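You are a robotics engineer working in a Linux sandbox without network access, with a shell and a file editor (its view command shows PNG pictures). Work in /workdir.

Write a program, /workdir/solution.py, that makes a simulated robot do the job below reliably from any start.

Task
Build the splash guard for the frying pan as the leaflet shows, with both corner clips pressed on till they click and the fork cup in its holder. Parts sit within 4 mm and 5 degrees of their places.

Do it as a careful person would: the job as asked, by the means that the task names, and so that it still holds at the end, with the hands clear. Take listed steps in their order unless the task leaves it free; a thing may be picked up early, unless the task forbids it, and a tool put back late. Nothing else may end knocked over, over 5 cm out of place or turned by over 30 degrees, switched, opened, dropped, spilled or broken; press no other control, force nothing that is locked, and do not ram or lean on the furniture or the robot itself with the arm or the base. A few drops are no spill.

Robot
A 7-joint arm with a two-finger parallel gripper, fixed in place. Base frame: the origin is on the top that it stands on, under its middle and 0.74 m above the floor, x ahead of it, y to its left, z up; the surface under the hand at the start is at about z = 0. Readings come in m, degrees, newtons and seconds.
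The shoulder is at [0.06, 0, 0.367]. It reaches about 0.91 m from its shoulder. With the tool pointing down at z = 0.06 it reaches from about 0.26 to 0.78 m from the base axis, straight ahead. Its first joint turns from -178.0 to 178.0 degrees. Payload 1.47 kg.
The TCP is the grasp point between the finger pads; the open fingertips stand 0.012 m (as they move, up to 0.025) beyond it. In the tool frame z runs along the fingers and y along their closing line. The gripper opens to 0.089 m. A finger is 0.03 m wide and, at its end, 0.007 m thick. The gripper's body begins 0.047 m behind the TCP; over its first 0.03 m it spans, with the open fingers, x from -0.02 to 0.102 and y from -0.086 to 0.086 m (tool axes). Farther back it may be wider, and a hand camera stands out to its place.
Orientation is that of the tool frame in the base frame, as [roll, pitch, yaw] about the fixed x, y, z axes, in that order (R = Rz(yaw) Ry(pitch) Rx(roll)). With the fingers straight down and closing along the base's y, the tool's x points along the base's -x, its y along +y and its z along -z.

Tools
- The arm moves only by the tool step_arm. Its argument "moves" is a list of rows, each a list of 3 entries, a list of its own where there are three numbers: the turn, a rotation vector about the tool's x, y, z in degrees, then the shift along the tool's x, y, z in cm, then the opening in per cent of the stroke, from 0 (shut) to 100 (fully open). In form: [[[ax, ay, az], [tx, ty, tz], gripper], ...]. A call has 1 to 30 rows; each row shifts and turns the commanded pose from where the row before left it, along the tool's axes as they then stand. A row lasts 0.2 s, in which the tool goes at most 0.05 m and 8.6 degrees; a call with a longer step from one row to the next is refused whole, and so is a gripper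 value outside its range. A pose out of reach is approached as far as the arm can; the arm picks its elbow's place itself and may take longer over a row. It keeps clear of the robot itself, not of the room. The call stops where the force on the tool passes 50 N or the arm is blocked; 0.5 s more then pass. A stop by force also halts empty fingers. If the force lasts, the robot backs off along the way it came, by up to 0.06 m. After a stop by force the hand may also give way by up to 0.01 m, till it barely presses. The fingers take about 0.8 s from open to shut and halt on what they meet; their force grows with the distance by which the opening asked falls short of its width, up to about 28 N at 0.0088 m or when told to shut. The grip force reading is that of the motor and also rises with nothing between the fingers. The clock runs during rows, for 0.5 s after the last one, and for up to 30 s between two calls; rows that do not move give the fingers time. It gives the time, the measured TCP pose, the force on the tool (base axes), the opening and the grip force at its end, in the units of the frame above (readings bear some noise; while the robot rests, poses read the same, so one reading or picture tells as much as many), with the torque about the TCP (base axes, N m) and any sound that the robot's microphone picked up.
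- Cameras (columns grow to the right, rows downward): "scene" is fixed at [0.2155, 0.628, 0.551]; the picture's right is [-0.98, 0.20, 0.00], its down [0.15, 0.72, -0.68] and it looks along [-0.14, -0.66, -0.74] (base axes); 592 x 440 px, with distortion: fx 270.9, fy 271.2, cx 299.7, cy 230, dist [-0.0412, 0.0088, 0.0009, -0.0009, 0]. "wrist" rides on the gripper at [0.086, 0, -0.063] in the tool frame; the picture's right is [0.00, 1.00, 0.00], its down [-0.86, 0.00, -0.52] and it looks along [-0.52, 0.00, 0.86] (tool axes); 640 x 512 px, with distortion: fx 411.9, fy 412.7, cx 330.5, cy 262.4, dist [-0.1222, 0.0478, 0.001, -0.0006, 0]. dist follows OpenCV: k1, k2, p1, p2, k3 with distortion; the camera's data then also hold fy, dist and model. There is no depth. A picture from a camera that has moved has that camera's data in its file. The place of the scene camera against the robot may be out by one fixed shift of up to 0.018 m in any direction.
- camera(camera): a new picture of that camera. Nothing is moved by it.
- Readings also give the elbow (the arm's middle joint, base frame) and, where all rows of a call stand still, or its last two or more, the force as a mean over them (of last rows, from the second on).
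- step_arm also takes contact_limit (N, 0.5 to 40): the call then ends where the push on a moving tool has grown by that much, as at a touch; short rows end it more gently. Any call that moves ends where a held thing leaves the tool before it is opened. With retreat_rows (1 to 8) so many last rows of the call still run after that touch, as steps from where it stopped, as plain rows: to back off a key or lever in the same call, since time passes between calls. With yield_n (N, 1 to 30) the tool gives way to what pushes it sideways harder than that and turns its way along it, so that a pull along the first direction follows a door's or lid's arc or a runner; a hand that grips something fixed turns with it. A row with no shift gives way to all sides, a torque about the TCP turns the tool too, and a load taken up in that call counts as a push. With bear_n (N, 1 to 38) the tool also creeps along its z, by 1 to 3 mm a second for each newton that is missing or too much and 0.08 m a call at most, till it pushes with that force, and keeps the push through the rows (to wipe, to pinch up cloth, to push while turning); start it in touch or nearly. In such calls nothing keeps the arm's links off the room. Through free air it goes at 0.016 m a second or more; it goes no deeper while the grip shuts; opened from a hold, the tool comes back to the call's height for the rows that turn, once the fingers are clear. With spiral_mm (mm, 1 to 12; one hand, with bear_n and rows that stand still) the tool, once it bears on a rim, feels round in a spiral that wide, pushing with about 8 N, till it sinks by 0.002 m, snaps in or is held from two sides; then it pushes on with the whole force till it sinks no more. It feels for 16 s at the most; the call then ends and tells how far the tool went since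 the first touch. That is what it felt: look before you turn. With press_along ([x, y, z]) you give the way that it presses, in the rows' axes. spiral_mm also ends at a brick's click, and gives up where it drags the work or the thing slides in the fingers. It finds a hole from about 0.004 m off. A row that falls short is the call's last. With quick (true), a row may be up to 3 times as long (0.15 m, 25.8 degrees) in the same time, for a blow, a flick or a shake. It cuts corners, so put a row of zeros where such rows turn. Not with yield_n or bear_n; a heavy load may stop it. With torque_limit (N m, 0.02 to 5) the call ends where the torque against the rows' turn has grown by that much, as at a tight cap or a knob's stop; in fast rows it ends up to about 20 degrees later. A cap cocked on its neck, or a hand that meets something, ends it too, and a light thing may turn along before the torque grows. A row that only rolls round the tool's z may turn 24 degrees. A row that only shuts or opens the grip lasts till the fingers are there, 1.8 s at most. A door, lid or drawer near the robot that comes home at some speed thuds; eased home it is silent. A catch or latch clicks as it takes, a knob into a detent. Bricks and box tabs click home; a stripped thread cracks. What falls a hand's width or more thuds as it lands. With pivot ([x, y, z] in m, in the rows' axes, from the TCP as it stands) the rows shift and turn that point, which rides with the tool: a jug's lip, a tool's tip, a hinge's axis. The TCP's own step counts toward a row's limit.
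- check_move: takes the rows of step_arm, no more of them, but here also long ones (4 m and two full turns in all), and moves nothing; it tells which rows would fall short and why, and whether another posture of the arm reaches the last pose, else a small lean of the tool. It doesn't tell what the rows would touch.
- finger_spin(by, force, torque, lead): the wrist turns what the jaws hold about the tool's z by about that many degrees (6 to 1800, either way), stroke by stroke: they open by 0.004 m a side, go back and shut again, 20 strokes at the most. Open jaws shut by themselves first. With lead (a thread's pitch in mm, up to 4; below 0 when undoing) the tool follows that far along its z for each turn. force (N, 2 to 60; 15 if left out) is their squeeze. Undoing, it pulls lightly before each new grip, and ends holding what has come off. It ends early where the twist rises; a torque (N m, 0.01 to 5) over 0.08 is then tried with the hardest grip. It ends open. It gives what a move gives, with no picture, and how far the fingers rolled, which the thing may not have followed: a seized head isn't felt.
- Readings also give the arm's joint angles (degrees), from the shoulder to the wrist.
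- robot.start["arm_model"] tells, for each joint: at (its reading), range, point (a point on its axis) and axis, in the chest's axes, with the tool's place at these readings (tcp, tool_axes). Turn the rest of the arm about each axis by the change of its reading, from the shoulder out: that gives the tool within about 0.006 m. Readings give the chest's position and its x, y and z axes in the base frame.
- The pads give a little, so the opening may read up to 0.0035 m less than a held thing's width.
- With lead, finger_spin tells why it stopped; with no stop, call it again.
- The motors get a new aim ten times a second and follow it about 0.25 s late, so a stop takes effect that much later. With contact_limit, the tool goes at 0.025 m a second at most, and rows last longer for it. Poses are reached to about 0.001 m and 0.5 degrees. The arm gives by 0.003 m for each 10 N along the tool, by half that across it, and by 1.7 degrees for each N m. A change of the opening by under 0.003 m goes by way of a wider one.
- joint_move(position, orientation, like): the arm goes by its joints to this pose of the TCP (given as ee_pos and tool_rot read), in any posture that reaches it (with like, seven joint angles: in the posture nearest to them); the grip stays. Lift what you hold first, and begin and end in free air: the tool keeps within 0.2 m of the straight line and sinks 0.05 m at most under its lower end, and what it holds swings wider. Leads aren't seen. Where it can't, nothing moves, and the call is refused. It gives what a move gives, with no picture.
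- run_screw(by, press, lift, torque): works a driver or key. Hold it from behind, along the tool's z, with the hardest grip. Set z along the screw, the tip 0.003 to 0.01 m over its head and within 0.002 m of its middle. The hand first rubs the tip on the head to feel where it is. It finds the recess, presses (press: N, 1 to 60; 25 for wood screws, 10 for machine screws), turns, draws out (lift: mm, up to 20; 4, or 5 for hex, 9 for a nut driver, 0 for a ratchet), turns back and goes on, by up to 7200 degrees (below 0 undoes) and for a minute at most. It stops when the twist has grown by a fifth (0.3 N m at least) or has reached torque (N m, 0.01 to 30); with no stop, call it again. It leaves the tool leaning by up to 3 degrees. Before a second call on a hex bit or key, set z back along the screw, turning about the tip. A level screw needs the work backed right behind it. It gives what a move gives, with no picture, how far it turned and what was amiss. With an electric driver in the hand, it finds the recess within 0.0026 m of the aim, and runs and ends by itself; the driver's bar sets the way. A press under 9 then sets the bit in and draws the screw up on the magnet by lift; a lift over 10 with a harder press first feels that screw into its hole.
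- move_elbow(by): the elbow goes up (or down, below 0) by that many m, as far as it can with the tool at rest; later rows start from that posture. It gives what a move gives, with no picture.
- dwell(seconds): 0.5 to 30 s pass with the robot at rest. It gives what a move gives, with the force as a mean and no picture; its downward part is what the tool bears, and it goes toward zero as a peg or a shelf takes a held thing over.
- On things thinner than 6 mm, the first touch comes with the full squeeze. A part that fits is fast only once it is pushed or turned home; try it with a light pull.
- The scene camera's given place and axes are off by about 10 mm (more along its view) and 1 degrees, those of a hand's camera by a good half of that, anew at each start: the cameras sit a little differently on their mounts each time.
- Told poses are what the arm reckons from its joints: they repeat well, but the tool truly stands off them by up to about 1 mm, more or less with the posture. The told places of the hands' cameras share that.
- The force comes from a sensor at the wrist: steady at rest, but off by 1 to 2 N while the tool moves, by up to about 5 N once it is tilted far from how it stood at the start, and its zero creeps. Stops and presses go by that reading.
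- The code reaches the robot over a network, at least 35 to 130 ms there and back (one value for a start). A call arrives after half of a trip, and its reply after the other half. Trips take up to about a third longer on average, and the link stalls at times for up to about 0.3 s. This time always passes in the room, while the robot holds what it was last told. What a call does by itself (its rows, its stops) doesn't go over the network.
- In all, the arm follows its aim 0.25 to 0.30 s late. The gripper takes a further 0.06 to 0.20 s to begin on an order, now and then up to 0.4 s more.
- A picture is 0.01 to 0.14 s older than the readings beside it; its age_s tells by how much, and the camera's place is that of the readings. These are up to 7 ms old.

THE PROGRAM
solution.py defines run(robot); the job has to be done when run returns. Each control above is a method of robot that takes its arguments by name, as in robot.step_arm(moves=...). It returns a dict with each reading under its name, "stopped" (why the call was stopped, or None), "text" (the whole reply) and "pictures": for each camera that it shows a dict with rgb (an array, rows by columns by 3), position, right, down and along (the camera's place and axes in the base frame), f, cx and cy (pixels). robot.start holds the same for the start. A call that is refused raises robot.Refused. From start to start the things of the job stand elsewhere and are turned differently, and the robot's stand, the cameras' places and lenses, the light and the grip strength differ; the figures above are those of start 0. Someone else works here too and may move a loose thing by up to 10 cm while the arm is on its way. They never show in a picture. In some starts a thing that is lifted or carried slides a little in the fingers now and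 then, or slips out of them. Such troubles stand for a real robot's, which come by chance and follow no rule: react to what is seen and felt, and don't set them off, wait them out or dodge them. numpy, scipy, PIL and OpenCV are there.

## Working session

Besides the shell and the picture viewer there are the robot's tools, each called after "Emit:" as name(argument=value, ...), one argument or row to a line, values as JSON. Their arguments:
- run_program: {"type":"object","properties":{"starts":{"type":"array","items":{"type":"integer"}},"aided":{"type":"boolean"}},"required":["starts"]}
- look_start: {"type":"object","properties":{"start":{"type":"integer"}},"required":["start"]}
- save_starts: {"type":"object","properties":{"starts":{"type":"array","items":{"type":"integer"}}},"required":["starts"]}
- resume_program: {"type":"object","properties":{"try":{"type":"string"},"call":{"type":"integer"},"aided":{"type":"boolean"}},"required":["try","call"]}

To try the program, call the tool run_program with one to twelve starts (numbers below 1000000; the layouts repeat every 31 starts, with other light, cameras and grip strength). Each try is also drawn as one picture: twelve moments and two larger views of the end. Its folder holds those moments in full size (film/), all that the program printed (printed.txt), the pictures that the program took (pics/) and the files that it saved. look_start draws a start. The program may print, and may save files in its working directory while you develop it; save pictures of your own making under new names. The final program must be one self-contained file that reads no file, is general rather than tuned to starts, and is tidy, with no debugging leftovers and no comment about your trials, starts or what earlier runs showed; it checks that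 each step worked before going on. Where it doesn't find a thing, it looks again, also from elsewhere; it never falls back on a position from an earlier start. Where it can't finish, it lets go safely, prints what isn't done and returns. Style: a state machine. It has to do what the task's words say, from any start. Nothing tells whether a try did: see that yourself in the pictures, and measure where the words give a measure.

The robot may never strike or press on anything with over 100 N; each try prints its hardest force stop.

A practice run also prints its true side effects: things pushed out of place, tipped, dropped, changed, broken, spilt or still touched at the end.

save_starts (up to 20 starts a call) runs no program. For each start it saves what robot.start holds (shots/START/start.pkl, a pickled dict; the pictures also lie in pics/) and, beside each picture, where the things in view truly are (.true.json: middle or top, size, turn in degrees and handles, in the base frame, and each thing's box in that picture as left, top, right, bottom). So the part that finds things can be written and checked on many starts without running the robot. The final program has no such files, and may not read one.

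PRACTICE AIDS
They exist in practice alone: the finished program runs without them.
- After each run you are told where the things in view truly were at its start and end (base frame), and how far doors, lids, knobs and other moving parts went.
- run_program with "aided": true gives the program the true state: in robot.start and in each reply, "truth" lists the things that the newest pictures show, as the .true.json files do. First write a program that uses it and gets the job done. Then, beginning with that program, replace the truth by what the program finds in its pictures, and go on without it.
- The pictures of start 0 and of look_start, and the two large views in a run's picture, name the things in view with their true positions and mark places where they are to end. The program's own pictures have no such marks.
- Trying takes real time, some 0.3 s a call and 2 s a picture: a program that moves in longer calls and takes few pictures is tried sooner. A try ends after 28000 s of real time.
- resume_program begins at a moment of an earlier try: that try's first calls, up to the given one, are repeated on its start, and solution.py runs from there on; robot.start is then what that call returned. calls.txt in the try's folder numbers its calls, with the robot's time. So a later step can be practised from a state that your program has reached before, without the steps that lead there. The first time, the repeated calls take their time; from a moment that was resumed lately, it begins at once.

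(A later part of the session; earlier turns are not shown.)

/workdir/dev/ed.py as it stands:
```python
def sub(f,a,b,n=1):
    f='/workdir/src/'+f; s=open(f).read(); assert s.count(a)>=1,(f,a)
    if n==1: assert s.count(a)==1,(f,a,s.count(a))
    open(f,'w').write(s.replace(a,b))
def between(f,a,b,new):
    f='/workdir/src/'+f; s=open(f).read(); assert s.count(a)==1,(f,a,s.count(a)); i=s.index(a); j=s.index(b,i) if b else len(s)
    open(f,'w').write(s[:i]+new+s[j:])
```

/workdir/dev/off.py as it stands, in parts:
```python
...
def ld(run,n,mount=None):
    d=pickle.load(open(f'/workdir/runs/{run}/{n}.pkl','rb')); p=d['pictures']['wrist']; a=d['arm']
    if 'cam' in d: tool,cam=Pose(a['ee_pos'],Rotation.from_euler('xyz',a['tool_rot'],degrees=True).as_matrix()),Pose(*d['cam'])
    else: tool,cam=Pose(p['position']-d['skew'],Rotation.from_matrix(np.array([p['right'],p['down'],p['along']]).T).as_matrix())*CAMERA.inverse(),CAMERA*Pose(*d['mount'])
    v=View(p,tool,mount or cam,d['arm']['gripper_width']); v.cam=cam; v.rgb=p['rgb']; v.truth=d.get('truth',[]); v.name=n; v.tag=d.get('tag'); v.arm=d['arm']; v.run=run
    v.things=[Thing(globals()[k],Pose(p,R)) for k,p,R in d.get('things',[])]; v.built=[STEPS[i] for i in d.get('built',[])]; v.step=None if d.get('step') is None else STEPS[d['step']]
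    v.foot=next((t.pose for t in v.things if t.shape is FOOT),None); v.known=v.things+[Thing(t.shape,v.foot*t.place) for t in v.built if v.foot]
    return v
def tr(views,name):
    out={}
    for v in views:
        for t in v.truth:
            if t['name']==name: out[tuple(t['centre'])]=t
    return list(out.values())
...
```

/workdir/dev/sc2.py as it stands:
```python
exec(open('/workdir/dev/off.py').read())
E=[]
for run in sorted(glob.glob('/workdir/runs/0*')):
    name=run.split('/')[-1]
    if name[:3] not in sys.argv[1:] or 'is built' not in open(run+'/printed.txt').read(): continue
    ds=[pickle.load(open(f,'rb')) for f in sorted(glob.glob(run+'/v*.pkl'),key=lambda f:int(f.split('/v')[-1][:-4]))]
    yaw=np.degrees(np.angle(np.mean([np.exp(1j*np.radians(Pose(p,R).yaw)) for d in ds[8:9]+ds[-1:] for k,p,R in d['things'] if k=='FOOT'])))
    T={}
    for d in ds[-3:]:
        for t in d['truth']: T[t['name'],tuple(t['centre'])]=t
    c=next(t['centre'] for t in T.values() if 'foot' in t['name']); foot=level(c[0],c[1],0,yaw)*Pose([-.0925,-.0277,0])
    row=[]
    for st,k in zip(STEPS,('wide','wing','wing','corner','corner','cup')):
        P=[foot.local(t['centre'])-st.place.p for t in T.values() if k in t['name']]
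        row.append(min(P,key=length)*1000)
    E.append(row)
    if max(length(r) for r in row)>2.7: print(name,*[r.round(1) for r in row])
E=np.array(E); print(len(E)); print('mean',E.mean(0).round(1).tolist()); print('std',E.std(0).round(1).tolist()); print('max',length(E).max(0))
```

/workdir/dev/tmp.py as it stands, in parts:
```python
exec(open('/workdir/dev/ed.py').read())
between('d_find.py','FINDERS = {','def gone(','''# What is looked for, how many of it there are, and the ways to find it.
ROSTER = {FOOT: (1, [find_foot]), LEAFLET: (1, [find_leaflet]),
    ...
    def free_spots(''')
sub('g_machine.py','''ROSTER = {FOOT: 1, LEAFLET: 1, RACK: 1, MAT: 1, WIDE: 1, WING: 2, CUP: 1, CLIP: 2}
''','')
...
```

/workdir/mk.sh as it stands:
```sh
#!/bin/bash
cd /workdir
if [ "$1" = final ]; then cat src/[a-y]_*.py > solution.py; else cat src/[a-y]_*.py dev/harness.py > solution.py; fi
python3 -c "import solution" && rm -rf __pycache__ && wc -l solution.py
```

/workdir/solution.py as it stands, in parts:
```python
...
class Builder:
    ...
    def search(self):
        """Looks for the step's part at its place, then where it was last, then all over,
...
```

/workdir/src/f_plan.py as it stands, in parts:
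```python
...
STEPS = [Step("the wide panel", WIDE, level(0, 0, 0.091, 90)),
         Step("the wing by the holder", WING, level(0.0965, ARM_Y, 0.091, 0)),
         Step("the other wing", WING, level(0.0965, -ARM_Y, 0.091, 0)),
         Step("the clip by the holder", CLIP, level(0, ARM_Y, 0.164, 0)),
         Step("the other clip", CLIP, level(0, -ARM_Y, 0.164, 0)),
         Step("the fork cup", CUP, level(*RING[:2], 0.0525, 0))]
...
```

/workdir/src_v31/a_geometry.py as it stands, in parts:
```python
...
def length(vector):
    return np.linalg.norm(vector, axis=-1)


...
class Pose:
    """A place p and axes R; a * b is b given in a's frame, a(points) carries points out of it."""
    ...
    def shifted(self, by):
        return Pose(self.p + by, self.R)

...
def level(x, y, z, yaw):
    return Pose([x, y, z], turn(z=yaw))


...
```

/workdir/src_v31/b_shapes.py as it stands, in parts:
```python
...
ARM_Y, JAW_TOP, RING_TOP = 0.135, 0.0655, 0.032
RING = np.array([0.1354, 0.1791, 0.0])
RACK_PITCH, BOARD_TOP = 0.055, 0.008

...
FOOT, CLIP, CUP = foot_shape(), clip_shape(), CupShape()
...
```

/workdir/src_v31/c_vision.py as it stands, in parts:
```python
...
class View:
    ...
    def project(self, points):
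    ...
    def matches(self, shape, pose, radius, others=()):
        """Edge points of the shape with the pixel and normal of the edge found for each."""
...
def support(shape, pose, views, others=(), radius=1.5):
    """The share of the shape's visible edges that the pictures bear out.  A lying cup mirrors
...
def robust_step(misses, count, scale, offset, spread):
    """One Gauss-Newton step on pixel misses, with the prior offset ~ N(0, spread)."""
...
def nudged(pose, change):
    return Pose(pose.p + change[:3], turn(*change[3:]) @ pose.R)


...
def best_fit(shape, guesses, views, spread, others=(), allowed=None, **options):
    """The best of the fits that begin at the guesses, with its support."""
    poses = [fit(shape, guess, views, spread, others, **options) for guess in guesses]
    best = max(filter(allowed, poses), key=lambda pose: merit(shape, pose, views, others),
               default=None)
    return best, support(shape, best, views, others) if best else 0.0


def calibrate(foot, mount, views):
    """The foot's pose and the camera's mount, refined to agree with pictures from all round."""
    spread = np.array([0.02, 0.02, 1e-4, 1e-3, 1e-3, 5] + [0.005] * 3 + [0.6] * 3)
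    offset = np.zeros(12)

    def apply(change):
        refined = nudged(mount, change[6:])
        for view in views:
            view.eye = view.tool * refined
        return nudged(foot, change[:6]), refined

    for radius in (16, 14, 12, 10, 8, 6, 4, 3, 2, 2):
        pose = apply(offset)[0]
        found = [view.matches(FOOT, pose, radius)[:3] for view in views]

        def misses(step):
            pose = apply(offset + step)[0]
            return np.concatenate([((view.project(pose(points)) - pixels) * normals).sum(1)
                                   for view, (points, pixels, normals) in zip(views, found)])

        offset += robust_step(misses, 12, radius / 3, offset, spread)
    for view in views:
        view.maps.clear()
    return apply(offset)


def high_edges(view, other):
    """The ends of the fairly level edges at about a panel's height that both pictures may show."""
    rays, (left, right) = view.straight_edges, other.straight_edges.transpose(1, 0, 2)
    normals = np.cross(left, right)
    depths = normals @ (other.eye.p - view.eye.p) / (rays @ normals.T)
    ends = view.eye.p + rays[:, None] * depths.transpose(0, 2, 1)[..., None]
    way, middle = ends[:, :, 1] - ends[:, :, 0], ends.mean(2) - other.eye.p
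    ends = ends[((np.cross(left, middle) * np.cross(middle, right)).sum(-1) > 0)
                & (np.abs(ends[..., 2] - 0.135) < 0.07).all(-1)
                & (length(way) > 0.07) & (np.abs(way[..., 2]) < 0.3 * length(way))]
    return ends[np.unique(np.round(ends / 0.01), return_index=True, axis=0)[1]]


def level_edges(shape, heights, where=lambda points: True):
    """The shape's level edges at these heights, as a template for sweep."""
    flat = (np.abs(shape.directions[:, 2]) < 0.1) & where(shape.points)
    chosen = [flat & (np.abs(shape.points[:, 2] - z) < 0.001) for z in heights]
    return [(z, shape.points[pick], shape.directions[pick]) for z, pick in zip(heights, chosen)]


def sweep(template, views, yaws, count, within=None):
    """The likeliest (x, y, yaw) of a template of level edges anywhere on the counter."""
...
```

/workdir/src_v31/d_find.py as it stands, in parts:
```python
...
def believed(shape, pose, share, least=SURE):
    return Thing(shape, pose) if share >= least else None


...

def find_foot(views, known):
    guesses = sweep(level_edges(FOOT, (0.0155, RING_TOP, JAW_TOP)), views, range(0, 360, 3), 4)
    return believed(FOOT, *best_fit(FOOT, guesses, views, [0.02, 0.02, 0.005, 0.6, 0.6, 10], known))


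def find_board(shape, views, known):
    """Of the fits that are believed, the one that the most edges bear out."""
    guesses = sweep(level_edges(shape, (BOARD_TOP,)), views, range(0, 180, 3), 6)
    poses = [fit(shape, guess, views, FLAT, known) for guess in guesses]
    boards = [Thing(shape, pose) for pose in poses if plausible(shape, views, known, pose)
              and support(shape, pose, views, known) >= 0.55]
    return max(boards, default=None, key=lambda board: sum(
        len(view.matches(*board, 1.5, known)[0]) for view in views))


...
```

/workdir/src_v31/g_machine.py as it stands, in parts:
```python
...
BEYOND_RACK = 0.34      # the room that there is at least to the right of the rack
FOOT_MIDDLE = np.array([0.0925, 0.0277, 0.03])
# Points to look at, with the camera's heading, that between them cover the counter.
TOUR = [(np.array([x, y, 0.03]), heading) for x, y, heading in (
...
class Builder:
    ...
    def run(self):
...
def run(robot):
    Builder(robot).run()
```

```bash
cd /workdir && cat > /tmp/e.py <<'E'
exec(open('/workdir/dev/ed.py').read())
between('c_vision.py','def calibrate(','def high_edges(','')
between('d_find.py','def find_foot(','def find_board(','''def find_foot(views, known, yaws=range(0, 360, 3)):
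    places = sweep(level_edges(FOOT, (0.0155, RING_TOP, JAW_TOP)), views, yaws, 4)
    guesses = [place.shifted((place(FOOT_MIDDLE) - views[0].eye.p) * farther)
               for place in places for farther in (0, -0.03, 0.03)]
    return believed(FOOT, *best_fit(FOOT, guesses, views, [0.02, 0.02, 0.01, 0.6, 0.6, 10], known))


def calibrate(foot, mount, views):
    """The foot's pose and the camera's mount, refined to agree with pictures from all round.
    The first rounds go by the foot as each picture shows it on its own."""
    sightings = ((view, find_foot([view], [], [foot.yaw])) for view in views)
    alone = [(view, *view.matches(*seen, 3)[:3]) for view, seen in sightings
             if seen and length(seen.pose.p - foot.p) < 0.06]
    spread = np.array([0.02, 0.02, 1e-4, 1e-3, 1e-3, 5] + [0.006] * 3 + [0.6] * 3)
    offset = np.zeros(12)

    def apply(change):
        refined = nudged(mount, change[6:])
        for view in views:
            view.eye = view.tool * refined
        return nudged(foot, change[:6]), refined

    for radius in (30, 20, 12, 10, 8, 6, 4, 3, 2, 2):
        pose = apply(offset)[0]
        found = alone if alone and radius > 12 else [
            (view, *view.matches(FOOT, pose, radius)[:3]) for view in views]

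        def misses(step):
            pose = apply(offset + step)[0]
            return np.concatenate([((view.project(pose(points)) - pixels) * normals).sum(1)
                                   for view, points, pixels, normals in found])

        offset += robust_step(misses, 12, radius / 3, offset, spread)
    for view in views:
        view.maps.clear()
    return apply(offset)


''')
sub('g_machine.py','FOOT_MIDDLE = np.array([0.0925, 0.0277, 0.03])\n','')
sub('b_shapes.py','RING = np.array([0.1354, 0.1791, 0.0])\n','RING, FOOT_MIDDLE = np.array([[0.1354, 0.1791, 0.0], [0.0925, 0.0277, 0.03]])\n')
E
python3 /tmp/e.py; cat > /tmp/t.py <<'E'
exec(open('/workdir/dev/off.py').read())
import multiprocessing as mp
def job(run):
    try:
        vs=[ld(run,'v%02d'%i) for i in range(8)]; m=vs[0].cam
    except Exception as e: return run,'skip'
    if vs[7].tag!='survey': return run,'skip'
    foot=find_foot(vs[:1],[])
    if not foot: return run,'nofoot'
    p,m2=calibrate(level(*foot.pose.p[:2],0,foot.pose.yaw),m,vs)
    T=np.array(tr(vs,'splash guard foot')[0]['centre'][:2])
    return run[-3:],'%.2f %.1f'%(support(FOOT,p,vs),1000*length(p(FOOT_MIDDLE)[:2]-T))
if __name__=='__main__':
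    runs=[os.path.basename(r) for r in sorted(glob.glob('/workdir/runs/02[5-9]_*')+glob.glob('/workdir/runs/031_*')+glob.glob('/workdir/runs/034_*306'))]
    with mp.Pool(2) as p:
        for r in p.imap(job,runs): print(*r,end='; ',flush=True)
E
OMP_NUM_THREADS=1 timeout 570 python3 /tmp/t.py; echo; grep -B3 -A14 "hand met" runs/034_start304/log.txt | tail -12 | cut -c1-170
```

```text
t21 0.85 0.2; 224 0.74 1.2; 227 0.80 0.8; 237 0.75 0.3; 240 0.81 0.8; 246 0.73 0.6; rt5 0.82 1.0; 248 0.79 0.9; 249 0.78 0.4; 250 0.76 1.2; 251 0.79 0.6; 252 0.75 1.8; 253 0.81 0.2; 254 0.84 1.5; 255 0.81 1.2; 256 0.74 0.4; 257 0.78 0.4; 258 0.80 0.5; 259 0.82 1.1; 260 0.77 0.8; 261 0.80 1.2; 262 0.76 1.1; 263 0.76 1.1; 264 0.85 1.8; 265 0.83 0.9; 266 0.82 1.1; 267 0.76 1.8; 268 0.76 0.5; 269 0.80 1.0; 270 0.79 0.6; 271 0.81 0.8; 272 0.76 0.8; 273 0.86 2.2; 274 0.82 0.6; 275 0.76 1.0; 276 0.79 1.8; 277 0.79 0.9; 278 0.78 0.6; 279 0.78 0.8; 280 0.83 0.3; 281 0.81 0.6; 282 0.81 0.5; 283 0.82 1.8; 284 0.82 0.9; 285 0.84 0.3; 286 0.81 1.3; 287 0.78 3.0; 288 0.83 0.6; 289 0.83 1.8; 290 0.81 1.0; 291 0.79 0.6; 292 0.80 0.7; 293 0.82 1.2; 294 0.78 1.4; 295 0.84 0.7; 296 0.84 0.9; 297 0.84 0.2; 306 0.78 0.8; 
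   foot [-0.522 -1.201] 0.11 true-est[2.0 2.0 0.0] tilt 0/0
   at_place the other clip none
 305.1 examine  v40 the other clip
 305.1 plan     v40 the other clip
   from [0.471 0.171 0.012] tilt 0 to [0.332 0.406 0.164] lean 0 0 cost 49 grip [ 0.     0.    27.747] 
 305.1 approach v40 the other clip
   over v40 [-0.5  0.7  0.2] 0.76 true-est[0.6 -0.1 -0.2] tilt 0/0
 316.5 grip     v41 the other clip
   width 0.03 held [ 0.097 -0.    -0.456]
 323.4 carry    v42 the other clip
 328.6 seat     v42 the other clip
   foot [0.344 0.176] 0.04 true-est[1.7 1.9 0.0] tilt 0/0 | held [ 1.8 -0.9 -1.8] [ 0.   3.1 -0. ] true-est[-1.0 -0.4 -1.8] tilt 3/0
```

```bash
cd /workdir && rm -rf src_v32 && cp -r src src_v32; grep -n "27[3-9]\.\|28[0-5]\." runs/034_start304/calls.txt | cut -c1-260 | head; grep -l "hand met" runs/02[5-9]*/log.txt runs/034*/log.txt | while read f; do echo $f $(grep -B3 "hand met" $f | grep -o "approach\|grip  " | tail -1) $(grep "hand met" $f | cut -c55-); done; python3 dev/sc2.py 034 | tail -14
```

```text
142:142 273.3 s dwell
143:143 273.4 s camera
144:144 276.1 s joint_move
145:145 277.1 s step_arm
146:146 283.4 s step_arm
147:147 285.3 s step_arm
runs/034_start304/log.txt approach 0.4715, 0.1714, 0.1269] 0.0501
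11
mean [[0.5, 0.8, -0.0], [0.9, 0.4, -0.0], [1.0, 0.3, -0.0], [0.4, 0.8, -0.0], [0.1, 0.8, -0.0], [0.5, -0.4, 0.5]]
std [[0.7, 0.9, 0.0], [0.4, 0.5, 0.0], [0.7, 0.4, 0.0], [1.1, 1.0, 0.0], [0.9, 0.9, 0.0], [0.6, 0.8, 0.0]]
max [2.25 1.63 1.76 2.69 2.28 1.99]
```

```bash
cd /workdir && ./mk.sh final && python3 - <<'E'
import re,ast,collections
s=open('/workdir/solution.py').read(); t=ast.parse(s)
cnt=collections.Counter(re.findall(r'[A-Za-z_]\w*',s))
names=set()
for n in ast.walk(t):
    if isinstance(n,(ast.FunctionDef,ast.ClassDef)): names.add(n.name)
    if isinstance(n,ast.Name) and isinstance(n.ctx,ast.Store): names.add(n.id)
    if isinstance(n,ast.Attribute) and isinstance(n.ctx,ast.Store): names.add(n.attr)
    if isinstance(n,ast.alias): names.add(n.asname or n.name)
    if isinstance(n,ast.arg): names.add(n.arg)
print('once:',[n for n in names if cnt[n]<2]); print('long:',[i+1 for i,l in enumerate(s.split('\n')) if len(l)>100])
print([l for l in s.split('\n') if re.search(r'open\(|pickle|truth|start \d|trial',l)])
E
```

```text
1772 solution.py
once: ['__call__', '__mul__']
long: []
[]
```

Emit:
run_program(
  starts=[1000,1001,1002,1003,1004,1005,1006,1007,1008,1009,1010,1011],
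)

```text
start 1000: the program ran to its end; ended at 323 s after 169 calls; force stops 0; side effects: none; picture: runs/035_start1000/film.png
truly, at the start (base frame, m): splash guard foot middle [0.347, 0.269, 0.033], turned 85.0 degrees; wide guard panel middle [0.369, -0.081, 0.083], turned -1.0 degrees; guard wing middle [0.369, -0.026, 0.083], turned 179.0 degrees; guard wing middle [0.37, 0.029, 0.083], turned 179.0 degrees; fork cup middle [0.301, 0.567, 0.051], turned 4.0 degrees; corner clip middle [0.433, 0.52, 0.02], turned 80.0 degrees; corner clip middle [0.511, 0.289, 0.012], turned 1.0 degrees; splash guard leaflet middle [0.011, 0.548, 0.133], turned 73.0 degrees; teal clip board middle [0.38, 0.555, 0.004], turned 87.0 degrees
truly, at the end (base frame, m): splash guard foot middle [0.347, 0.269, 0.033], turned 85.0 degrees; wide guard panel middle [0.253, 0.251, 0.091], turned 85.0 degrees; guard wing middle [0.336, 0.107, 0.091], turned 175.0 degrees; guard wing middle [0.362, 0.376, 0.091], turned 175.0 degrees; fork cup middle [0.404, 0.415, 0.053], turned -32.0 degrees; corner clip middle [0.241, 0.117, 0.164], turned 85.0 degrees; corner clip middle [0.266, 0.386, 0.164], turned -5.0 degrees
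The splash guard is built.

start 1001: the program ran to its end; ended at 341 s after 169 calls; force stops 0; side effects: none; picture: runs/035_start1001/film.png
truly, at the start (base frame, m): splash guard foot middle [0.338, 0.283, 0.033], turned 88.0 degrees; wide guard panel middle [0.32, -0.076, 0.083], turned 6.0 degrees; guard wing middle [0.314, -0.021, 0.083], turned -174.0 degrees; guard wing middle [0.309, 0.034, 0.083], turned -174.0 degrees; fork cup middle [0.334, 0.535, 0.051], turned 10.0 degrees; corner clip middle [0.48, 0.505, 0.012], turned -34.0 degrees; corner clip middle [0.169, 0.497, 0.012], turned 36.0 degrees; splash guard leaflet middle [-0.024, 0.51, 0.133], turned 102.0 degrees; slotted panel board middle [0.315, -0.023, 0.019], turned 96.0 degrees; teal clip board middle [0.32, 0.558, 0.004], turned 90.0 degrees
truly, at the end (base frame, m): splash guard foot middle [0.338, 0.283, 0.033], turned 88.0 degrees; wide guard panel middle [0.245, 0.26, 0.091], turned 88.0 degrees; guard wing middle [0.336, 0.121, 0.091], turned 178.0 degrees; guard wing middle [0.347, 0.39, 0.091], turned 178.0 degrees; fork cup middle [0.387, 0.432, 0.053], turned -8.0 degrees; corner clip middle [0.24, 0.125, 0.164], turned -2.0 degrees; corner clip middle [0.251, 0.395, 0.164], turned -2.0 degrees
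The splash guard is built.

start 1002: the program ran to its end; ended at 1222 s after 625 calls; force stops 0; side effects: none; picture: runs/035_start1002/film.png
truly, at the start (base frame, m): splash guard foot middle [0.3, 0.328, 0.033], turned 90.0 degrees; wide guard panel middle [0.309, -0.047, 0.083], turned -7.0 degrees; guard wing middle [0.315, 0.008, 0.083], turned 173.0 degrees; guard wing middle [0.321, 0.063, 0.083], turned 173.0 degrees; fork cup middle [0.19, 0.74, 0.043], turned 137.0 degrees; corner clip middle [0.463, 0.425, 0.012], turned 47.0 degrees; corner clip middle [0.478, 0.5, 0.012], turned -92.0 degrees; slotted panel board middle [0.315, 0.006, 0.019], turned 83.0 degrees
truly, at the end (base frame, m): splash guard foot middle [0.3, 0.328, 0.033], turned 90.0 degrees; wide guard panel middle [0.207, 0.302, 0.091], turned 90.0 degrees; guard wing middle [0.305, 0.436, 0.091], turned 180.0 degrees; guard wing middle [0.359, 0.239, 0.035], turned -168.0 degrees; fork cup middle [0.19, 0.74, 0.043], turned 137.0 degrees; corner clip middle [0.463, 0.425, 0.012], turned 47.0 degrees; corner clip middle [0.478, 0.5, 0.012], turned -92.0 degrees; splash guard leaflet middle [-0.072, 0.598, 0.133], turned 89.0 degrees; teal clip board middle [0.292, 0.614, 0.004], turned 104.0 degrees
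carry: the held thing left the tool; the commanded pose is now the measured one
approach: the other wing is not where it was
approach: the other wing is not where it was
approach: the other wing is not where it was
search: the other wing is nowhere to be seen
search: the other wing is nowhere to be seen
approach: the other wing is not where it was
search: the other wing is nowhere to be seen
Not done: the other wing, the clip by the holder, the other clip, the fork cup

start 1003: the program ran to its end; ended at 402 s after 200 calls; force stops 0; side effects: none; picture: runs/035_start1003/film.png
truly, at the start (base frame, m): splash guard foot middle [0.355, 0.229, 0.033], turned -1.0 degrees; wide guard panel middle [0.355, -0.105, 0.083], turned -12.0 degrees; guard wing middle [0.366, -0.051, 0.083], turned 168.0 degrees; guard wing middle [0.377, 0.003, 0.083], turned 168.0 degrees; fork cup middle [0.436, 0.628, 0.043], turned 127.0 degrees; corner clip middle [0.394, 0.451, 0.02], turned 73.0 degrees; corner clip middle [0.518, 0.44, 0.012], turned -104.0 degrees; slotted panel board middle [0.366, -0.053, 0.019], turned 78.0 degrees
truly, at the end (base frame, m): splash guard foot middle [0.355, 0.229, 0.033], turned -1.0 degrees; wide guard panel middle [0.33, 0.321, 0.091], turned -1.0 degrees; guard wing middle [0.193, 0.229, 0.091], turned 89.0 degrees; guard wing middle [0.463, 0.222, 0.091], turned 89.0 degrees; fork cup middle [0.506, 0.184, 0.053], turned 171.0 degrees; corner clip middle [0.465, 0.318, 0.164], turned 89.0 degrees; corner clip middle [0.195, 0.324, 0.164], turned -91.0 degrees
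The splash guard is built.

start 1004: the program ran to its end; ended at 330 s after 175 calls; force stops 0; side effects: none; picture: runs/035_start1004/film.png
truly, at the start (base frame, m): splash guard foot middle [0.308, 0.264, 0.033], turned 89.0 degrees; wide guard panel middle [0.325, -0.084, 0.083], turned 1.0 degrees; guard wing middle [0.324, -0.029, 0.083], turned -179.0 degrees; guard wing middle [0.323, 0.026, 0.083], turned -179.0 degrees; fork cup middle [0.233, 0.766, 0.043], turned -85.0 degrees; corner clip middle [0.464, 0.282, 0.012], turned -175.0 degrees; corner clip middle [0.477, 0.469, 0.012], turned -173.0 degrees; slotted panel board middle [0.324, -0.032, 0.019], turned 91.0 degrees
truly, at the end (base frame, m): splash guard foot middle [0.308, 0.264, 0.033], turned 89.0 degrees; wide guard panel middle [0.216, 0.238, 0.091], turned 89.0 degrees; guard wing middle [0.31, 0.101, 0.091], turned 179.0 degrees; guard wing middle [0.315, 0.371, 0.091], turned 179.0 degrees; fork cup middle [0.354, 0.413, 0.053], turned 168.0 degrees; corner clip middle [0.218, 0.373, 0.164], turned 179.0 degrees; corner clip middle [0.213, 0.103, 0.164], turned -91.0 degrees
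seat: the wide panel has slipped out of the fingers
The splash guard is built.

start 1005: the program ran to its end; ended at 351 s after 170 calls; force stops 0; side effects: none; picture: runs/035_start1005/film.png
truly, at the start (base frame, m): splash guard foot middle [0.325, 0.233, 0.033], turned -99.0 degrees; wide guard panel middle [0.351, -0.133, 0.083], turned -6.0 degrees; guard wing middle [0.357, -0.079, 0.083], turned 174.0 degrees; guard wing middle [0.362, -0.024, 0.083], turned 174.0 degrees; fork cup middle [0.235, 0.691, 0.043], turned -40.0 degrees; corner clip middle [0.492, 0.368, 0.012], turned 164.0 degrees; corner clip middle [0.515, 0.259, 0.012], turned -160.0 degrees; splash guard leaflet middle [-0.028, 0.458, 0.133], turned 73.0 degrees; teal clip board middle [0.37, 0.508, 0.004], turned 90.0 degrees
truly, at the end (base frame, m): splash guard foot middle [0.325, 0.233, 0.033], turned -99.0 degrees; wide guard panel middle [0.419, 0.246, 0.091], turned 81.0 degrees; guard wing middle [0.346, 0.394, 0.091], turned -9.0 degrees; guard wing middle [0.303, 0.128, 0.091], turned -9.0 degrees; fork cup middle [0.26, 0.091, 0.053], turned -35.0 degrees; corner clip middle [0.44, 0.38, 0.164], turned 172.0 degrees; corner clip middle [0.399, 0.113, 0.164], turned 171.0 degrees
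The splash guard is built.

start 1006: the program ran to its end; ended at 363 s after 182 calls; force stops 0; side effects: none; picture: runs/035_start1006/film.png
truly, at the start (base frame, m): splash guard foot middle [0.31, 0.227, 0.033], turned -104.0 degrees; wide guard panel middle [0.329, -0.139, 0.083], turned 2.0 degrees; guard wing middle [0.327, -0.084, 0.083], turned -178.0 degrees; guard wing middle [0.325, -0.029, 0.083], turned -178.0 degrees; fork cup middle [0.161, 0.548, 0.024], turned -90.0 degrees; corner clip middle [0.375, 0.476, 0.02], turned 83.0 degrees; corner clip middle [0.471, 0.564, 0.012], turned -28.0 degrees; slotted panel board middle [0.327, -0.086, 0.019], turned 92.0 degrees
truly, at the end (base frame, m): splash guard foot middle [0.31, 0.227, 0.033], turned -104.0 degrees; wide guard panel middle [0.406, 0.232, 0.091], turned 76.0 degrees; guard wing middle [0.346, 0.386, 0.091], turned -14.0 degrees; guard wing middle [0.28, 0.124, 0.091], turned -14.0 degrees; fork cup middle [0.233, 0.089, 0.053], turned -79.0 degrees; corner clip middle [0.374, 0.101, 0.164], turned 76.0 degrees; corner clip middle [0.439, 0.363, 0.164], turned -14.0 degrees
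The splash guard is built.

start 1007: the program ran to its end; ended at 339 s after 170 calls; force stops 0; side effects: none; picture: runs/035_start1007/film.png
truly, at the start (base frame, m): splash guard foot middle [0.318, 0.232, 0.033], turned 90.0 degrees; wide guard panel middle [0.315, -0.129, 0.083], turned -2.0 degrees; guard wing middle [0.316, -0.074, 0.083], turned 178.0 degrees; guard wing middle [0.318, -0.019, 0.083], turned 178.0 degrees; fork cup middle [0.247, 0.508, 0.051], turned 36.0 degrees; corner clip middle [0.3, 0.687, 0.012], turned -158.0 degrees; corner clip middle [0.474, 0.523, 0.012], turned -101.0 degrees; teal clip board middle [0.328, 0.511, 0.004], turned 88.0 degrees; splash guard leaflet middle [-0.027, 0.447, 0.133], turned 106.0 degrees
truly, at the end (base frame, m): splash guard foot middle [0.318, 0.232, 0.033], turned 90.0 degrees; wide guard panel middle [0.226, 0.204, 0.091], turned 90.0 degrees; guard wing middle [0.324, 0.069, 0.091], turned -180.0 degrees; guard wing middle [0.322, 0.339, 0.091], turned -180.0 degrees; fork cup middle [0.36, 0.384, 0.053], turned 6.0 degrees; corner clip middle [0.227, 0.069, 0.164], turned -89.0 degrees; corner clip middle [0.225, 0.339, 0.164], turned -89.0 degrees
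The splash guard is built.

start 1008: the program ran to its end; ended at 329 s after 172 calls; force stops 0; side effects: none; picture: runs/035_start1008/film.png
truly, at the start (base frame, m): splash guard foot middle [0.36, 0.176, 0.033], turned 96.0 degrees; wide guard panel middle [0.348, -0.187, 0.083], turned -4.0 degrees; guard wing middle [0.352, -0.132, 0.083], turned 176.0 degrees; guard wing middle [0.356, -0.077, 0.083], turned 176.0 degrees; fork cup middle [0.309, 0.438, 0.051], turned 160.0 degrees; corner clip middle [0.428, 0.422, 0.02], turned 86.0 degrees; corner clip middle [0.415, 0.571, 0.012], turned 112.0 degrees; slotted panel board middle [0.352, -0.135, 0.019], turned 86.0 degrees
truly, at the end (base frame, m): splash guard foot middle [0.36, 0.176, 0.033], turned 96.0 degrees; wide guard panel middle [0.271, 0.14, 0.091], turned 96.0 degrees; guard wing middle [0.381, 0.014, 0.091], turned -175.0 degrees; guard wing middle [0.354, 0.284, 0.091], turned -174.0 degrees; fork cup middle [0.388, 0.331, 0.053], turned 150.0 degrees; corner clip middle [0.258, 0.274, 0.164], turned 96.0 degrees; corner clip middle [0.285, 0.005, 0.164], turned 96.0 degrees
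The splash guard is built.

start 1009: the program ran to its end; ended at 386 s after 197 calls; force stops 0; side effects: none; picture: runs/035_start1009/film.png
truly, at the start (base frame, m): splash guard foot middle [0.33, 0.281, 0.033], turned -88.0 degrees; wide guard panel middle [0.396, -0.092, 0.083], turned 2.0 degrees; guard wing middle [0.395, -0.037, 0.083], turned -178.0 degrees; guard wing middle [0.393, 0.019, 0.083], turned -178.0 degrees; fork cup middle [0.507, 0.44, 0.043], turned 70.0 degrees; corner clip middle [0.508, 0.312, 0.012], turned 39.0 degrees; corner clip middle [0.491, 0.679, 0.012], turned 135.0 degrees; teal clip board middle [0.37, 0.558, 0.004], turned 90.0 degrees; slotted panel board middle [0.395, -0.039, 0.019], turned 92.0 degrees
truly, at the end (base frame, m): splash guard foot middle [0.33, 0.281, 0.033], turned -88.0 degrees; wide guard panel middle [0.422, 0.311, 0.091], turned 92.0 degrees; guard wing middle [0.321, 0.444, 0.091], turned 2.0 degrees; guard wing middle [0.329, 0.174, 0.091], turned 2.0 degrees; fork cup middle [0.291, 0.13, 0.053], turned 131.0 degrees; corner clip middle [0.427, 0.176, 0.164], turned 2.0 degrees; corner clip middle [0.42, 0.446, 0.164], turned 91.0 degrees
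carry: the wide panel has slipped out of the fingers
The splash guard is built.

start 1010: the program ran to its end; ended at 441 s after 224 calls; force stops 0; side effects: none; picture: runs/035_start1010/film.png
truly, at the start (base frame, m): splash guard foot middle [0.392, 0.17, 0.033], turned 93.0 degrees; wide guard panel middle [0.361, -0.191, 0.083], turned -3.0 degrees; guard wing middle [0.364, -0.136, 0.083], turned 177.0 degrees; guard wing middle [0.367, -0.081, 0.083], turned 177.0 degrees; fork cup middle [0.29, 0.602, 0.043], turned 130.0 degrees; corner clip middle [0.501, 0.535, 0.012], turned 99.0 degrees; corner clip middle [0.373, 0.614, 0.012], turned 125.0 degrees; teal clip board middle [0.366, 0.454, 0.004], turned 91.0 degrees; slotted panel board middle [0.364, -0.139, 0.019], turned 87.0 degrees
truly, at the end (base frame, m): splash guard foot middle [0.392, 0.17, 0.033], turned 93.0 degrees; wide guard panel middle [0.301, 0.136, 0.091], turned 93.0 degrees; guard wing middle [0.406, 0.008, 0.091], turned -177.0 degrees; guard wing middle [0.391, 0.277, 0.091], turned -177.0 degrees; fork cup middle [0.426, 0.322, 0.053], turned 74.0 degrees; corner clip middle [0.294, 0.271, 0.164], turned 93.0 degrees; corner clip middle [0.309, 0.002, 0.164], turned 93.0 degrees
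carry: the other wing has slipped out of the fingers
carry: the clip by the holder has slipped out of the fingers
The splash guard is built.

start 1011: the program ran to its end; ended at 339 s after 169 calls; force stops 0; side effects: none; picture: runs/035_start1011/film.png
truly, at the start (base frame, m): splash guard foot middle [0.3, 0.228, 0.033], turned 90.0 degrees; wide guard panel middle [0.317, -0.136, 0.083], turned 9.0 degrees; guard wing middle [0.309, -0.081, 0.083], turned -171.0 degrees; guard wing middle [0.3, -0.027, 0.083], turned -171.0 degrees; fork cup middle [0.292, 0.484, 0.051], turned 31.0 degrees; corner clip middle [0.469, 0.197, 0.012], turned -6.0 degrees; corner clip middle [0.357, 0.678, 0.012], turned 83.0 degrees; teal clip board middle [0.32, 0.508, 0.004], turned 90.0 degrees; splash guard leaflet middle [-0.041, 0.475, 0.133], turned 88.0 degrees
truly, at the end (base frame, m): splash guard foot middle [0.3, 0.228, 0.033], turned 90.0 degrees; wide guard panel middle [0.208, 0.202, 0.091], turned 90.0 degrees; guard wing middle [0.305, 0.066, 0.091], turned -180.0 degrees; guard wing middle [0.305, 0.336, 0.091], turned -180.0 degrees; fork cup middle [0.343, 0.379, 0.053], turned 30.0 degrees; corner clip middle [0.208, 0.337, 0.164], turned 0.0 degrees; corner clip middle [0.208, 0.067, 0.164], turned -90.0 degrees
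The splash guard is built.
```

```bash
cd /workdir && cat src/[a-y]_*.py | cmp - solution.py && echo "solution.py == src (final build)"; cp solution.py dev/final_v32.py; ls runs/035_start1002 runs/035_start1002/film; ls runs/035_start1002/pics | wc -l; cat dev/sc2.py
```

```text
solution.py == src (final build)
runs/035_start1002:
calls.txt
film
film.png
pics
printed.txt
solution.py

runs/035_start1002/film:
00_0s.png
01_64s.png
02_101s.png
03_130s.png
04_205s.png
05_288s.png
06_407s.png
07_559s.png
08_774s.png
09_910s.png
10_1065s.png
11_1222s.png
380
exec(open('/workdir/dev/off.py').read())
E=[]
for run in sorted(glob.glob('/workdir/runs/0*')):
    name=run.split('/')[-1]
    if name[:3] not in sys.argv[1:] or 'is built' not in open(run+'/printed.txt').read(): continue
    ds=[pickle.load(open(f,'rb')) for f in sorted(glob.glob(run+'/v*.pkl'),key=lambda f:int(f.split('/v')[-1][:-4]))]
    yaw=np.degrees(np.angle(np.mean([np.exp(1j*np.radians(Pose(p,R).yaw)) for d in ds[8:9]+ds[-1:] for k,p,R in d['things'] if k=='FOOT'])))
    T={}
    for d in ds[-3:]:
        for t in d['truth']: T[t['name'],tuple(t['centre'])]=t
    c=next(t['centre'] for t in T.values() if 'foot' in t['name']); foot=level(c[0],c[1],0,yaw)*Pose([-.0925,-.0277,0])
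    row=[]
    for st,k in zip(STEPS,('wide','wing','wing','corner','corner','cup')):
        P=[foot.local(t['centre'])-st.place.p for t in T.values() if k in t['name']]
        row.append(min(P,key=length)*1000)
    E.append(row)
    if max(length(r) for r in row)>2.7: print(name,*[r.round(1) for r in row])
E=np.array(E); print(len(E)); print('mean',E.mean(0).round(1).tolist()); print('std',E.std(0).round(1).tolist()); print('max',length(E).max(0))
```

View /workdir/runs/035_start1002/film.png

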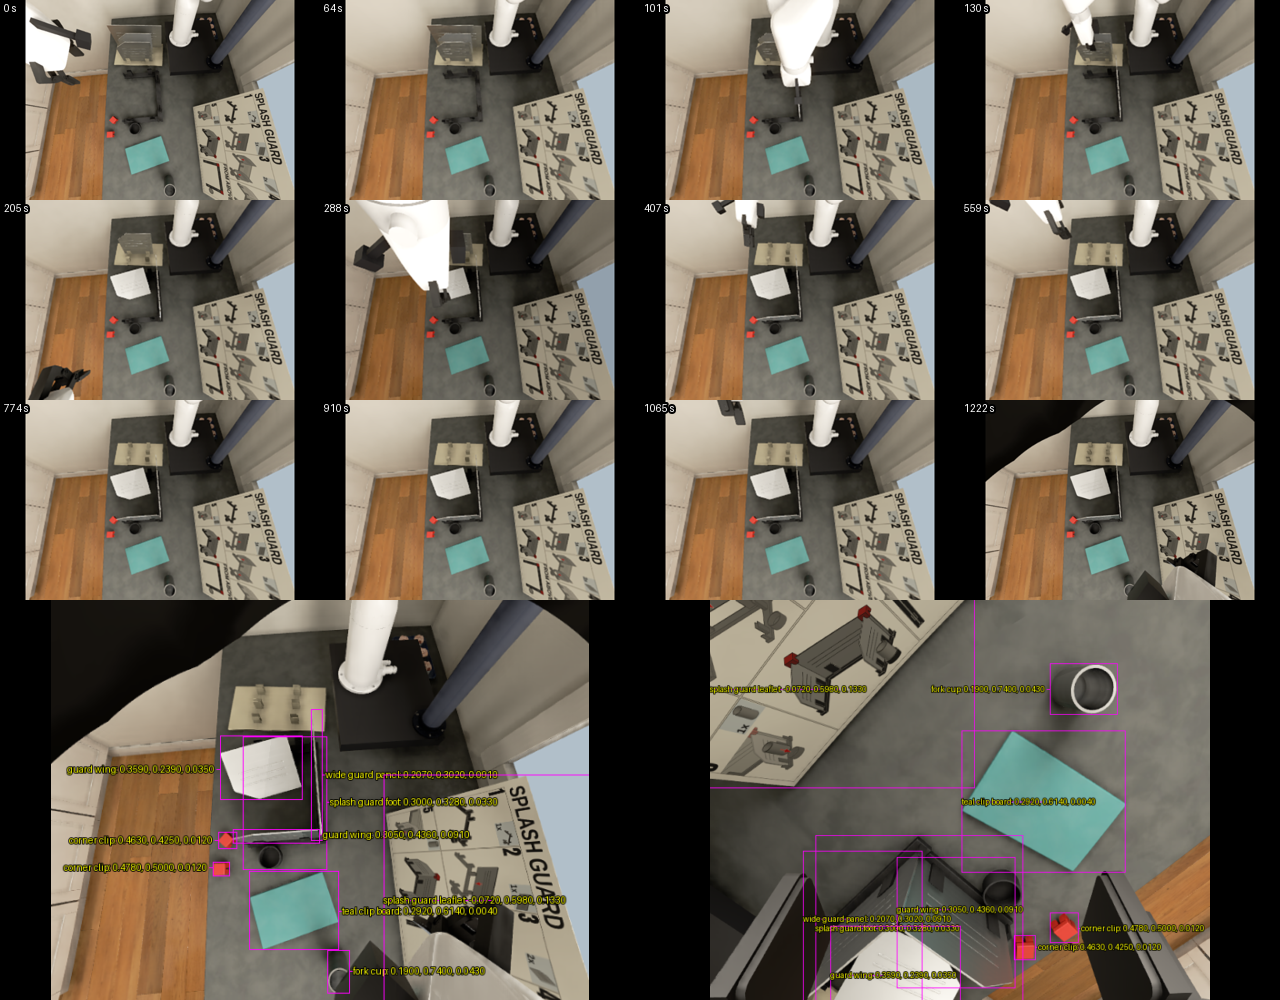

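```bash
cd /workdir && cat > dev/ends.py <<'E'
import sys,glob,cv2,numpy as np,json
ims=[]
for run in sorted(glob.glob('/workdir/runs/%s_*'%sys.argv[1])):
    f=sorted(glob.glob(run+'/pics/*wrist.png'),key=lambda p:int(p.split('/')[-1].split('_')[0]))[-2]
    im=cv2.resize((255*(cv2.imread(f)/255.)**.7).astype(np.uint8),None,fx=.6,fy=.6,interpolation=cv2.INTER_AREA)
    cv2.putText(im,run.split('start')[1],(5,22),0,.7,(0,255,255),2); ims.append(im)
while len(ims)%4: ims.append(ims[0]*0)
cv2.imwrite('/workdir/pics/o.png',np.vstack([np.hstack(ims[i:i+4]) for i in range(0,len(ims),4)]))
E
python3 dev/ends.py 035; cat > /tmp/m.py <<'E'
exec(open('/workdir/dev/off.py').read())
D={1000:([.347,.269,85],[[.253,.251],[.362,.376],[.336,.107],[.266,.386],[.241,.117],[.404,.415]]),
1001:([.338,.283,88],[[.245,.26],[.347,.39],[.336,.121],[.251,.395],[.24,.125],[.387,.432]]),
1003:([.355,.229,-1],[[.33,.321],[.463,.222],[.193,.229],[.465,.318],[.195,.324],[.506,.184]]),
1004:([.308,.264,89],[[.216,.238],[.315,.371],[.31,.101],[.218,.373],[.213,.103],[.354,.413]]),
1005:([.325,.233,-99],[[.419,.246],[.303,.128],[.346,.394],[.399,.113],[.44,.38],[.26,.091]]),
1006:([.31,.227,-104],[[.406,.232],[.28,.124],[.346,.386],[.374,.101],[.439,.363],[.233,.089]]),
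1007:([.318,.232,90],[[.226,.204],[.322,.339],[.324,.069],[.225,.339],[.227,.069],[.36,.384]]),
1008:([.36,.176,96],[[.271,.14],[.354,.284],[.381,.014],[.258,.274],[.285,.005],[.388,.331]]),
1009:([.33,.281,-88],[[.422,.311],[.329,.174],[.321,.444],[.427,.176],[.42,.446],[.291,.13]]),
1010:([.392,.17,93],[[.301,.136],[.391,.277],[.406,.008],[.294,.271],[.309,.002],[.426,.322]]),
1011:([.3,.228,90],[[.208,.202],[.305,.336],[.305,.066],[.208,.337],[.208,.067],[.343,.379]])}
for k,((x,y,a),P) in D.items():
    f=level(x,y,0,a-90)*Pose([-.0925,-.0277,0])
    print(k,[round(1000*float(length(f(s.place.p)[:2]-p)),1) for s,p in zip(STEPS,P)])
E
python3 /tmp/m.py
```

```text
1000 [1.6, 1.7, 0.9, 2.7, 2.0, 1.5]
1001 [1.5, 1.3, 0.8, 2.3, 1.4, 1.2]
1003 [1.5, 1.4, 1.4, 2.0, 1.1, 0.7]
1004 [1.0, 1.1, 0.9, 0.6, 0.3, 1.7]
1005 [1.7, 1.3, 0.6, 0.7, 2.0, 1.3]
1006 [0.7, 0.2, 0.5, 0.5, 0.5, 1.9]
1007 [0.6, 0.3, 2.0, 0.6, 1.5, 1.1]
1008 [1.2, 1.5, 0.6, 1.5, 0.5, 1.2]
1009 [1.1, 0.8, 0.9, 1.3, 3.3, 2.3]
1010 [1.5, 0.7, 1.5, 1.3, 1.1, 1.7]
1011 [1.8, 1.2, 1.2, 1.8, 1.8, 0.4]
```

View /workdir/pics/o.png

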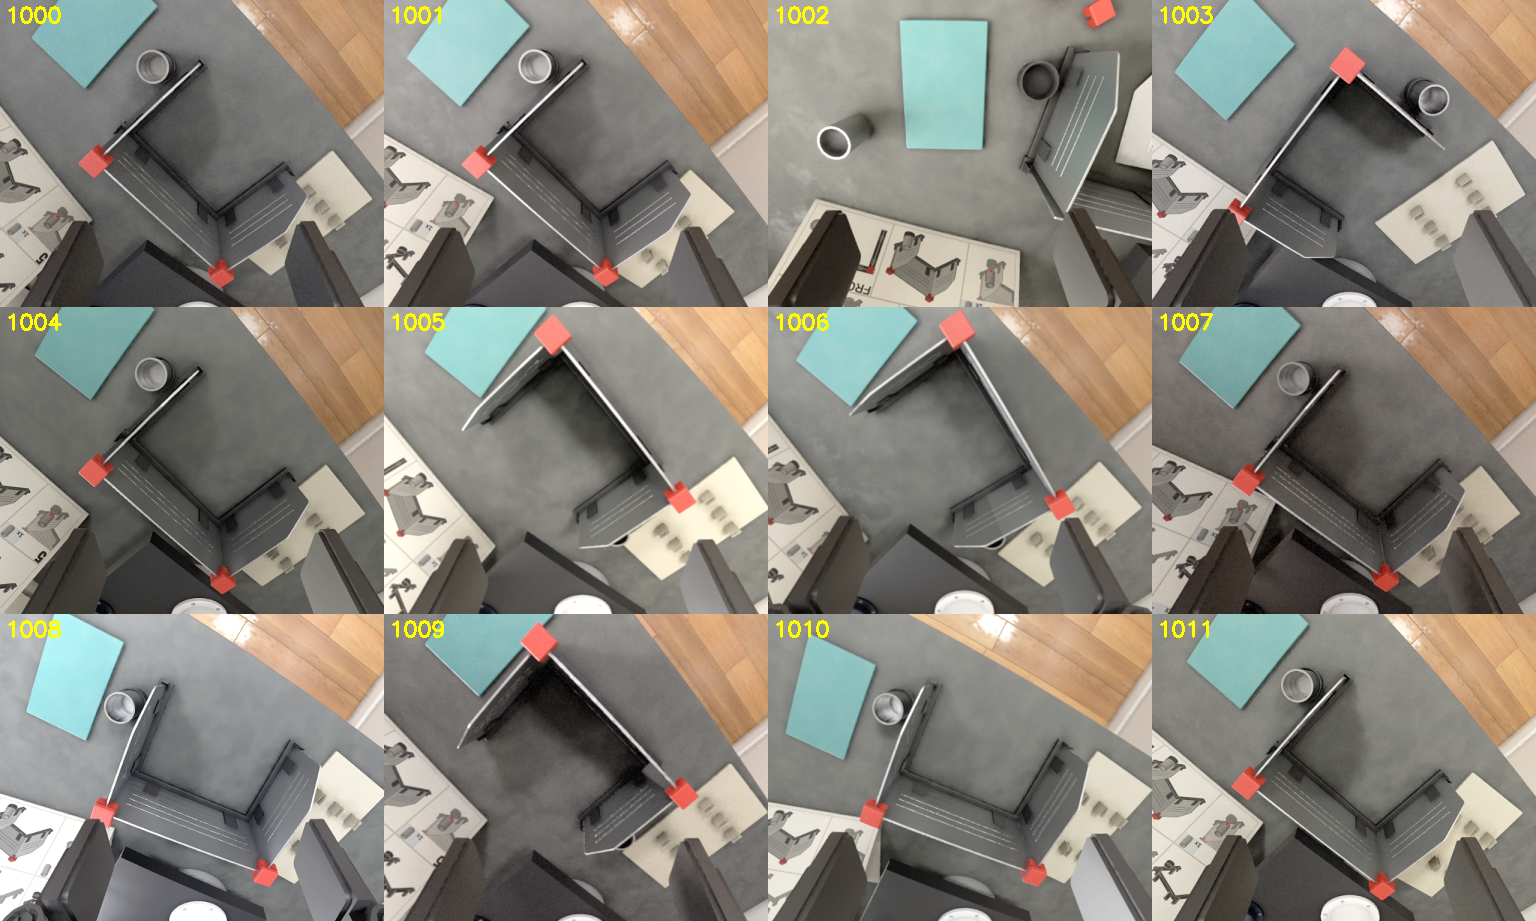

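```bash
cd /workdir && cat > dev/cups.py <<'E'
import sys,glob,cv2,numpy as np
ims=[]
for run in sum((sorted(glob.glob('/workdir/runs/'+a)) for a in sys.argv[1:]),[]):
    fs=sorted(glob.glob(run+'/pics/*wrist.png'),key=lambda p:int(p.split('/')[-1].split('_')[0]))
    im=cv2.resize((255*(cv2.imread(fs[-4])/255.)**.7).astype(np.uint8),None,fx=.4,fy=.4,interpolation=cv2.INTER_AREA)
    cv2.putText(im,run.split('start')[1],(5,22),0,.7,(0,255,255),2); ims.append(im)
n=min(len(ims),6)
while len(ims)%n: ims.append(ims[0]*0)
cv2.imwrite('/workdir/pics/o.png',np.vstack([np.hstack(ims[i:i+n]) for i in range(0,len(ims),n)]))
E
python3 dev/cups.py '035_start100[569]'; awk '{t=$2+0} t>395 && t<425' runs/035_start1002/calls.txt | head -20 | tr '\n' ';'; ls runs/035_start1002/pics | sed -n 1,4p; cat runs/035_start1002/pics/$(ls runs/035_start1002/pics | grep wrist.json | sed -n 3p) | tr -d ' \n' | cut -c1-500
```

```text
196 399.5 s joint_move;197 401.4 s step_arm;198 405.7 s step_arm;199 406.8 s dwell;200 406.8 s camera;201 408.6 s step_arm;202 410.4 s step_arm;203 413.3 s joint_move;204 414.3 s dwell;205 414.4 s camera;206 417.7 s joint_move;207 418.8 s dwell;208 418.9 s camera;209 422.6 s joint_move;210 423.6 s dwell;211 423.7 s camera;000_scene.json
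000_scene.png
000_wrist.json
000_wrist.png
{"position":[0.3324,0.1765,0.4438],"right":[-0.9844,-0.176,0.0011],"down":[-0.1639,0.9191,0.3583],"along":[-0.0641,0.3525,-0.9336],"f":411.9,"cx":330.5,"cy":262.4,"fy":412.7,"dist":[-0.1222,0.0478,0.001,-0.0006,0],"model":"radial","age_s":0.023}
```

View /workdir/pics/o.png

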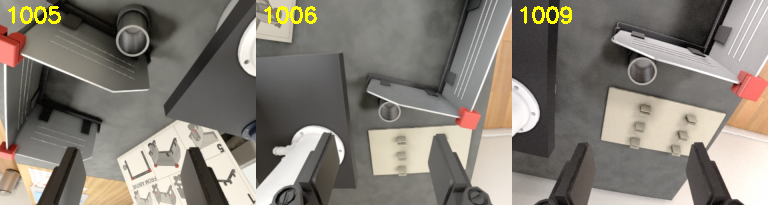

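```bash
cd /workdir && ./mk.sh && cat >> solution.py <<'E'
PATIENCE = 4
E
awk '{t=$2+0} t>300 && t<372' runs/035_start1002/calls.txt | tr '\n' ';'; ls runs/035_start1002/pics | grep wrist.png | sed -n 55,75p | tr '\n' ' '
```

```text
1868 solution.py
145 301.1 s dwell;146 301.1 s camera;147 303.9 s joint_move;148 306.5 s joint_move;149 307.6 s dwell;150 307.6 s camera;151 310.2 s joint_move;152 311.2 s dwell;153 311.3 s camera;154 314.2 s joint_move;155 315.8 s step_arm;156 319.9 s step_arm;157 321.0 s dwell;158 321.0 s camera;159 327.2 s step_arm;160 328.6 s step_arm;161 329.7 s dwell;162 329.8 s camera;163 332.8 s step_arm;164 333.9 s dwell;165 334.0 s camera;166 335.9 s joint_move;167 337.0 s dwell;168 337.1 s camera;169 338.2 s step_arm;170 344.8 s step_arm;171 348.1 s step_arm;172 349.6 s step_arm;173 352.2 s step_arm;174 354.8 s joint_move;175 355.9 s dwell;176 355.9 s camera;177 358.1 s step_arm;178 360.8 s joint_move;179 361.8 s dwell;180 361.9 s camera;181 365.2 s joint_move;182 366.3 s dwell;183 366.4 s camera;184 370.1 s joint_move;185 371.2 s dwell;186 371.3 s camera;221_wrist.png 225_wrist.png 228_wrist.png 234_wrist.png 239_wrist.png 242_wrist.png 245_wrist.png 249_wrist.png 252_wrist.png 255_wrist.png 259_wrist.png 262_wrist.png 265_wrist.png 268_wrist.png 272_wrist.png 276_wrist.png 279_wrist.png 282_wrist.png 288_wrist.png 293_wrist.png 296_wrist.png 
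```

Emit:
resume_program(
  try="035_start1002",
  call=180,
  aided=true,
)

```text
start 1002: the program ran to its end; ended at 622 s after 141 calls; force stops 0; side effects: none; picture: runs/036_start1002/film.png
truly, at the start (base frame, m): splash guard foot middle [0.3, 0.328, 0.033], turned 90.0 degrees; wide guard panel middle [0.309, -0.047, 0.083], turned -7.0 degrees; guard wing middle [0.315, 0.008, 0.083], turned 173.0 degrees; guard wing middle [0.321, 0.063, 0.083], turned 173.0 degrees; fork cup middle [0.19, 0.74, 0.043], turned 137.0 degrees; corner clip middle [0.463, 0.425, 0.012], turned 47.0 degrees; corner clip middle [0.478, 0.5, 0.012], turned -92.0 degrees; slotted panel board middle [0.315, 0.006, 0.019], turned 83.0 degrees
truly, at the end (base frame, m): splash guard foot middle [0.3, 0.328, 0.033], turned 90.0 degrees; wide guard panel middle [0.207, 0.302, 0.091], turned 90.0 degrees; guard wing middle [0.305, 0.436, 0.091], turned 180.0 degrees; guard wing middle [0.359, 0.239, 0.035], turned -168.0 degrees; fork cup middle [0.19, 0.74, 0.043], turned 137.0 degrees; corner clip middle [0.463, 0.425, 0.012], turned 47.0 degrees; corner clip middle [0.478, 0.5, 0.012], turned -92.0 degrees; slotted panel board middle [0.315, 0.006, 0.019], turned 83.0 degrees
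survey: the pictures of the foot do not agree
survey: the pictures of the foot do not agree
survey: the pictures of the foot do not agree
survey: the pictures of the foot do not agree
survey: the pictures of the foot do not agree
Not done: the wide panel, the wing by the holder, the other wing, the clip by the holder, the other clip, the fork cup
```

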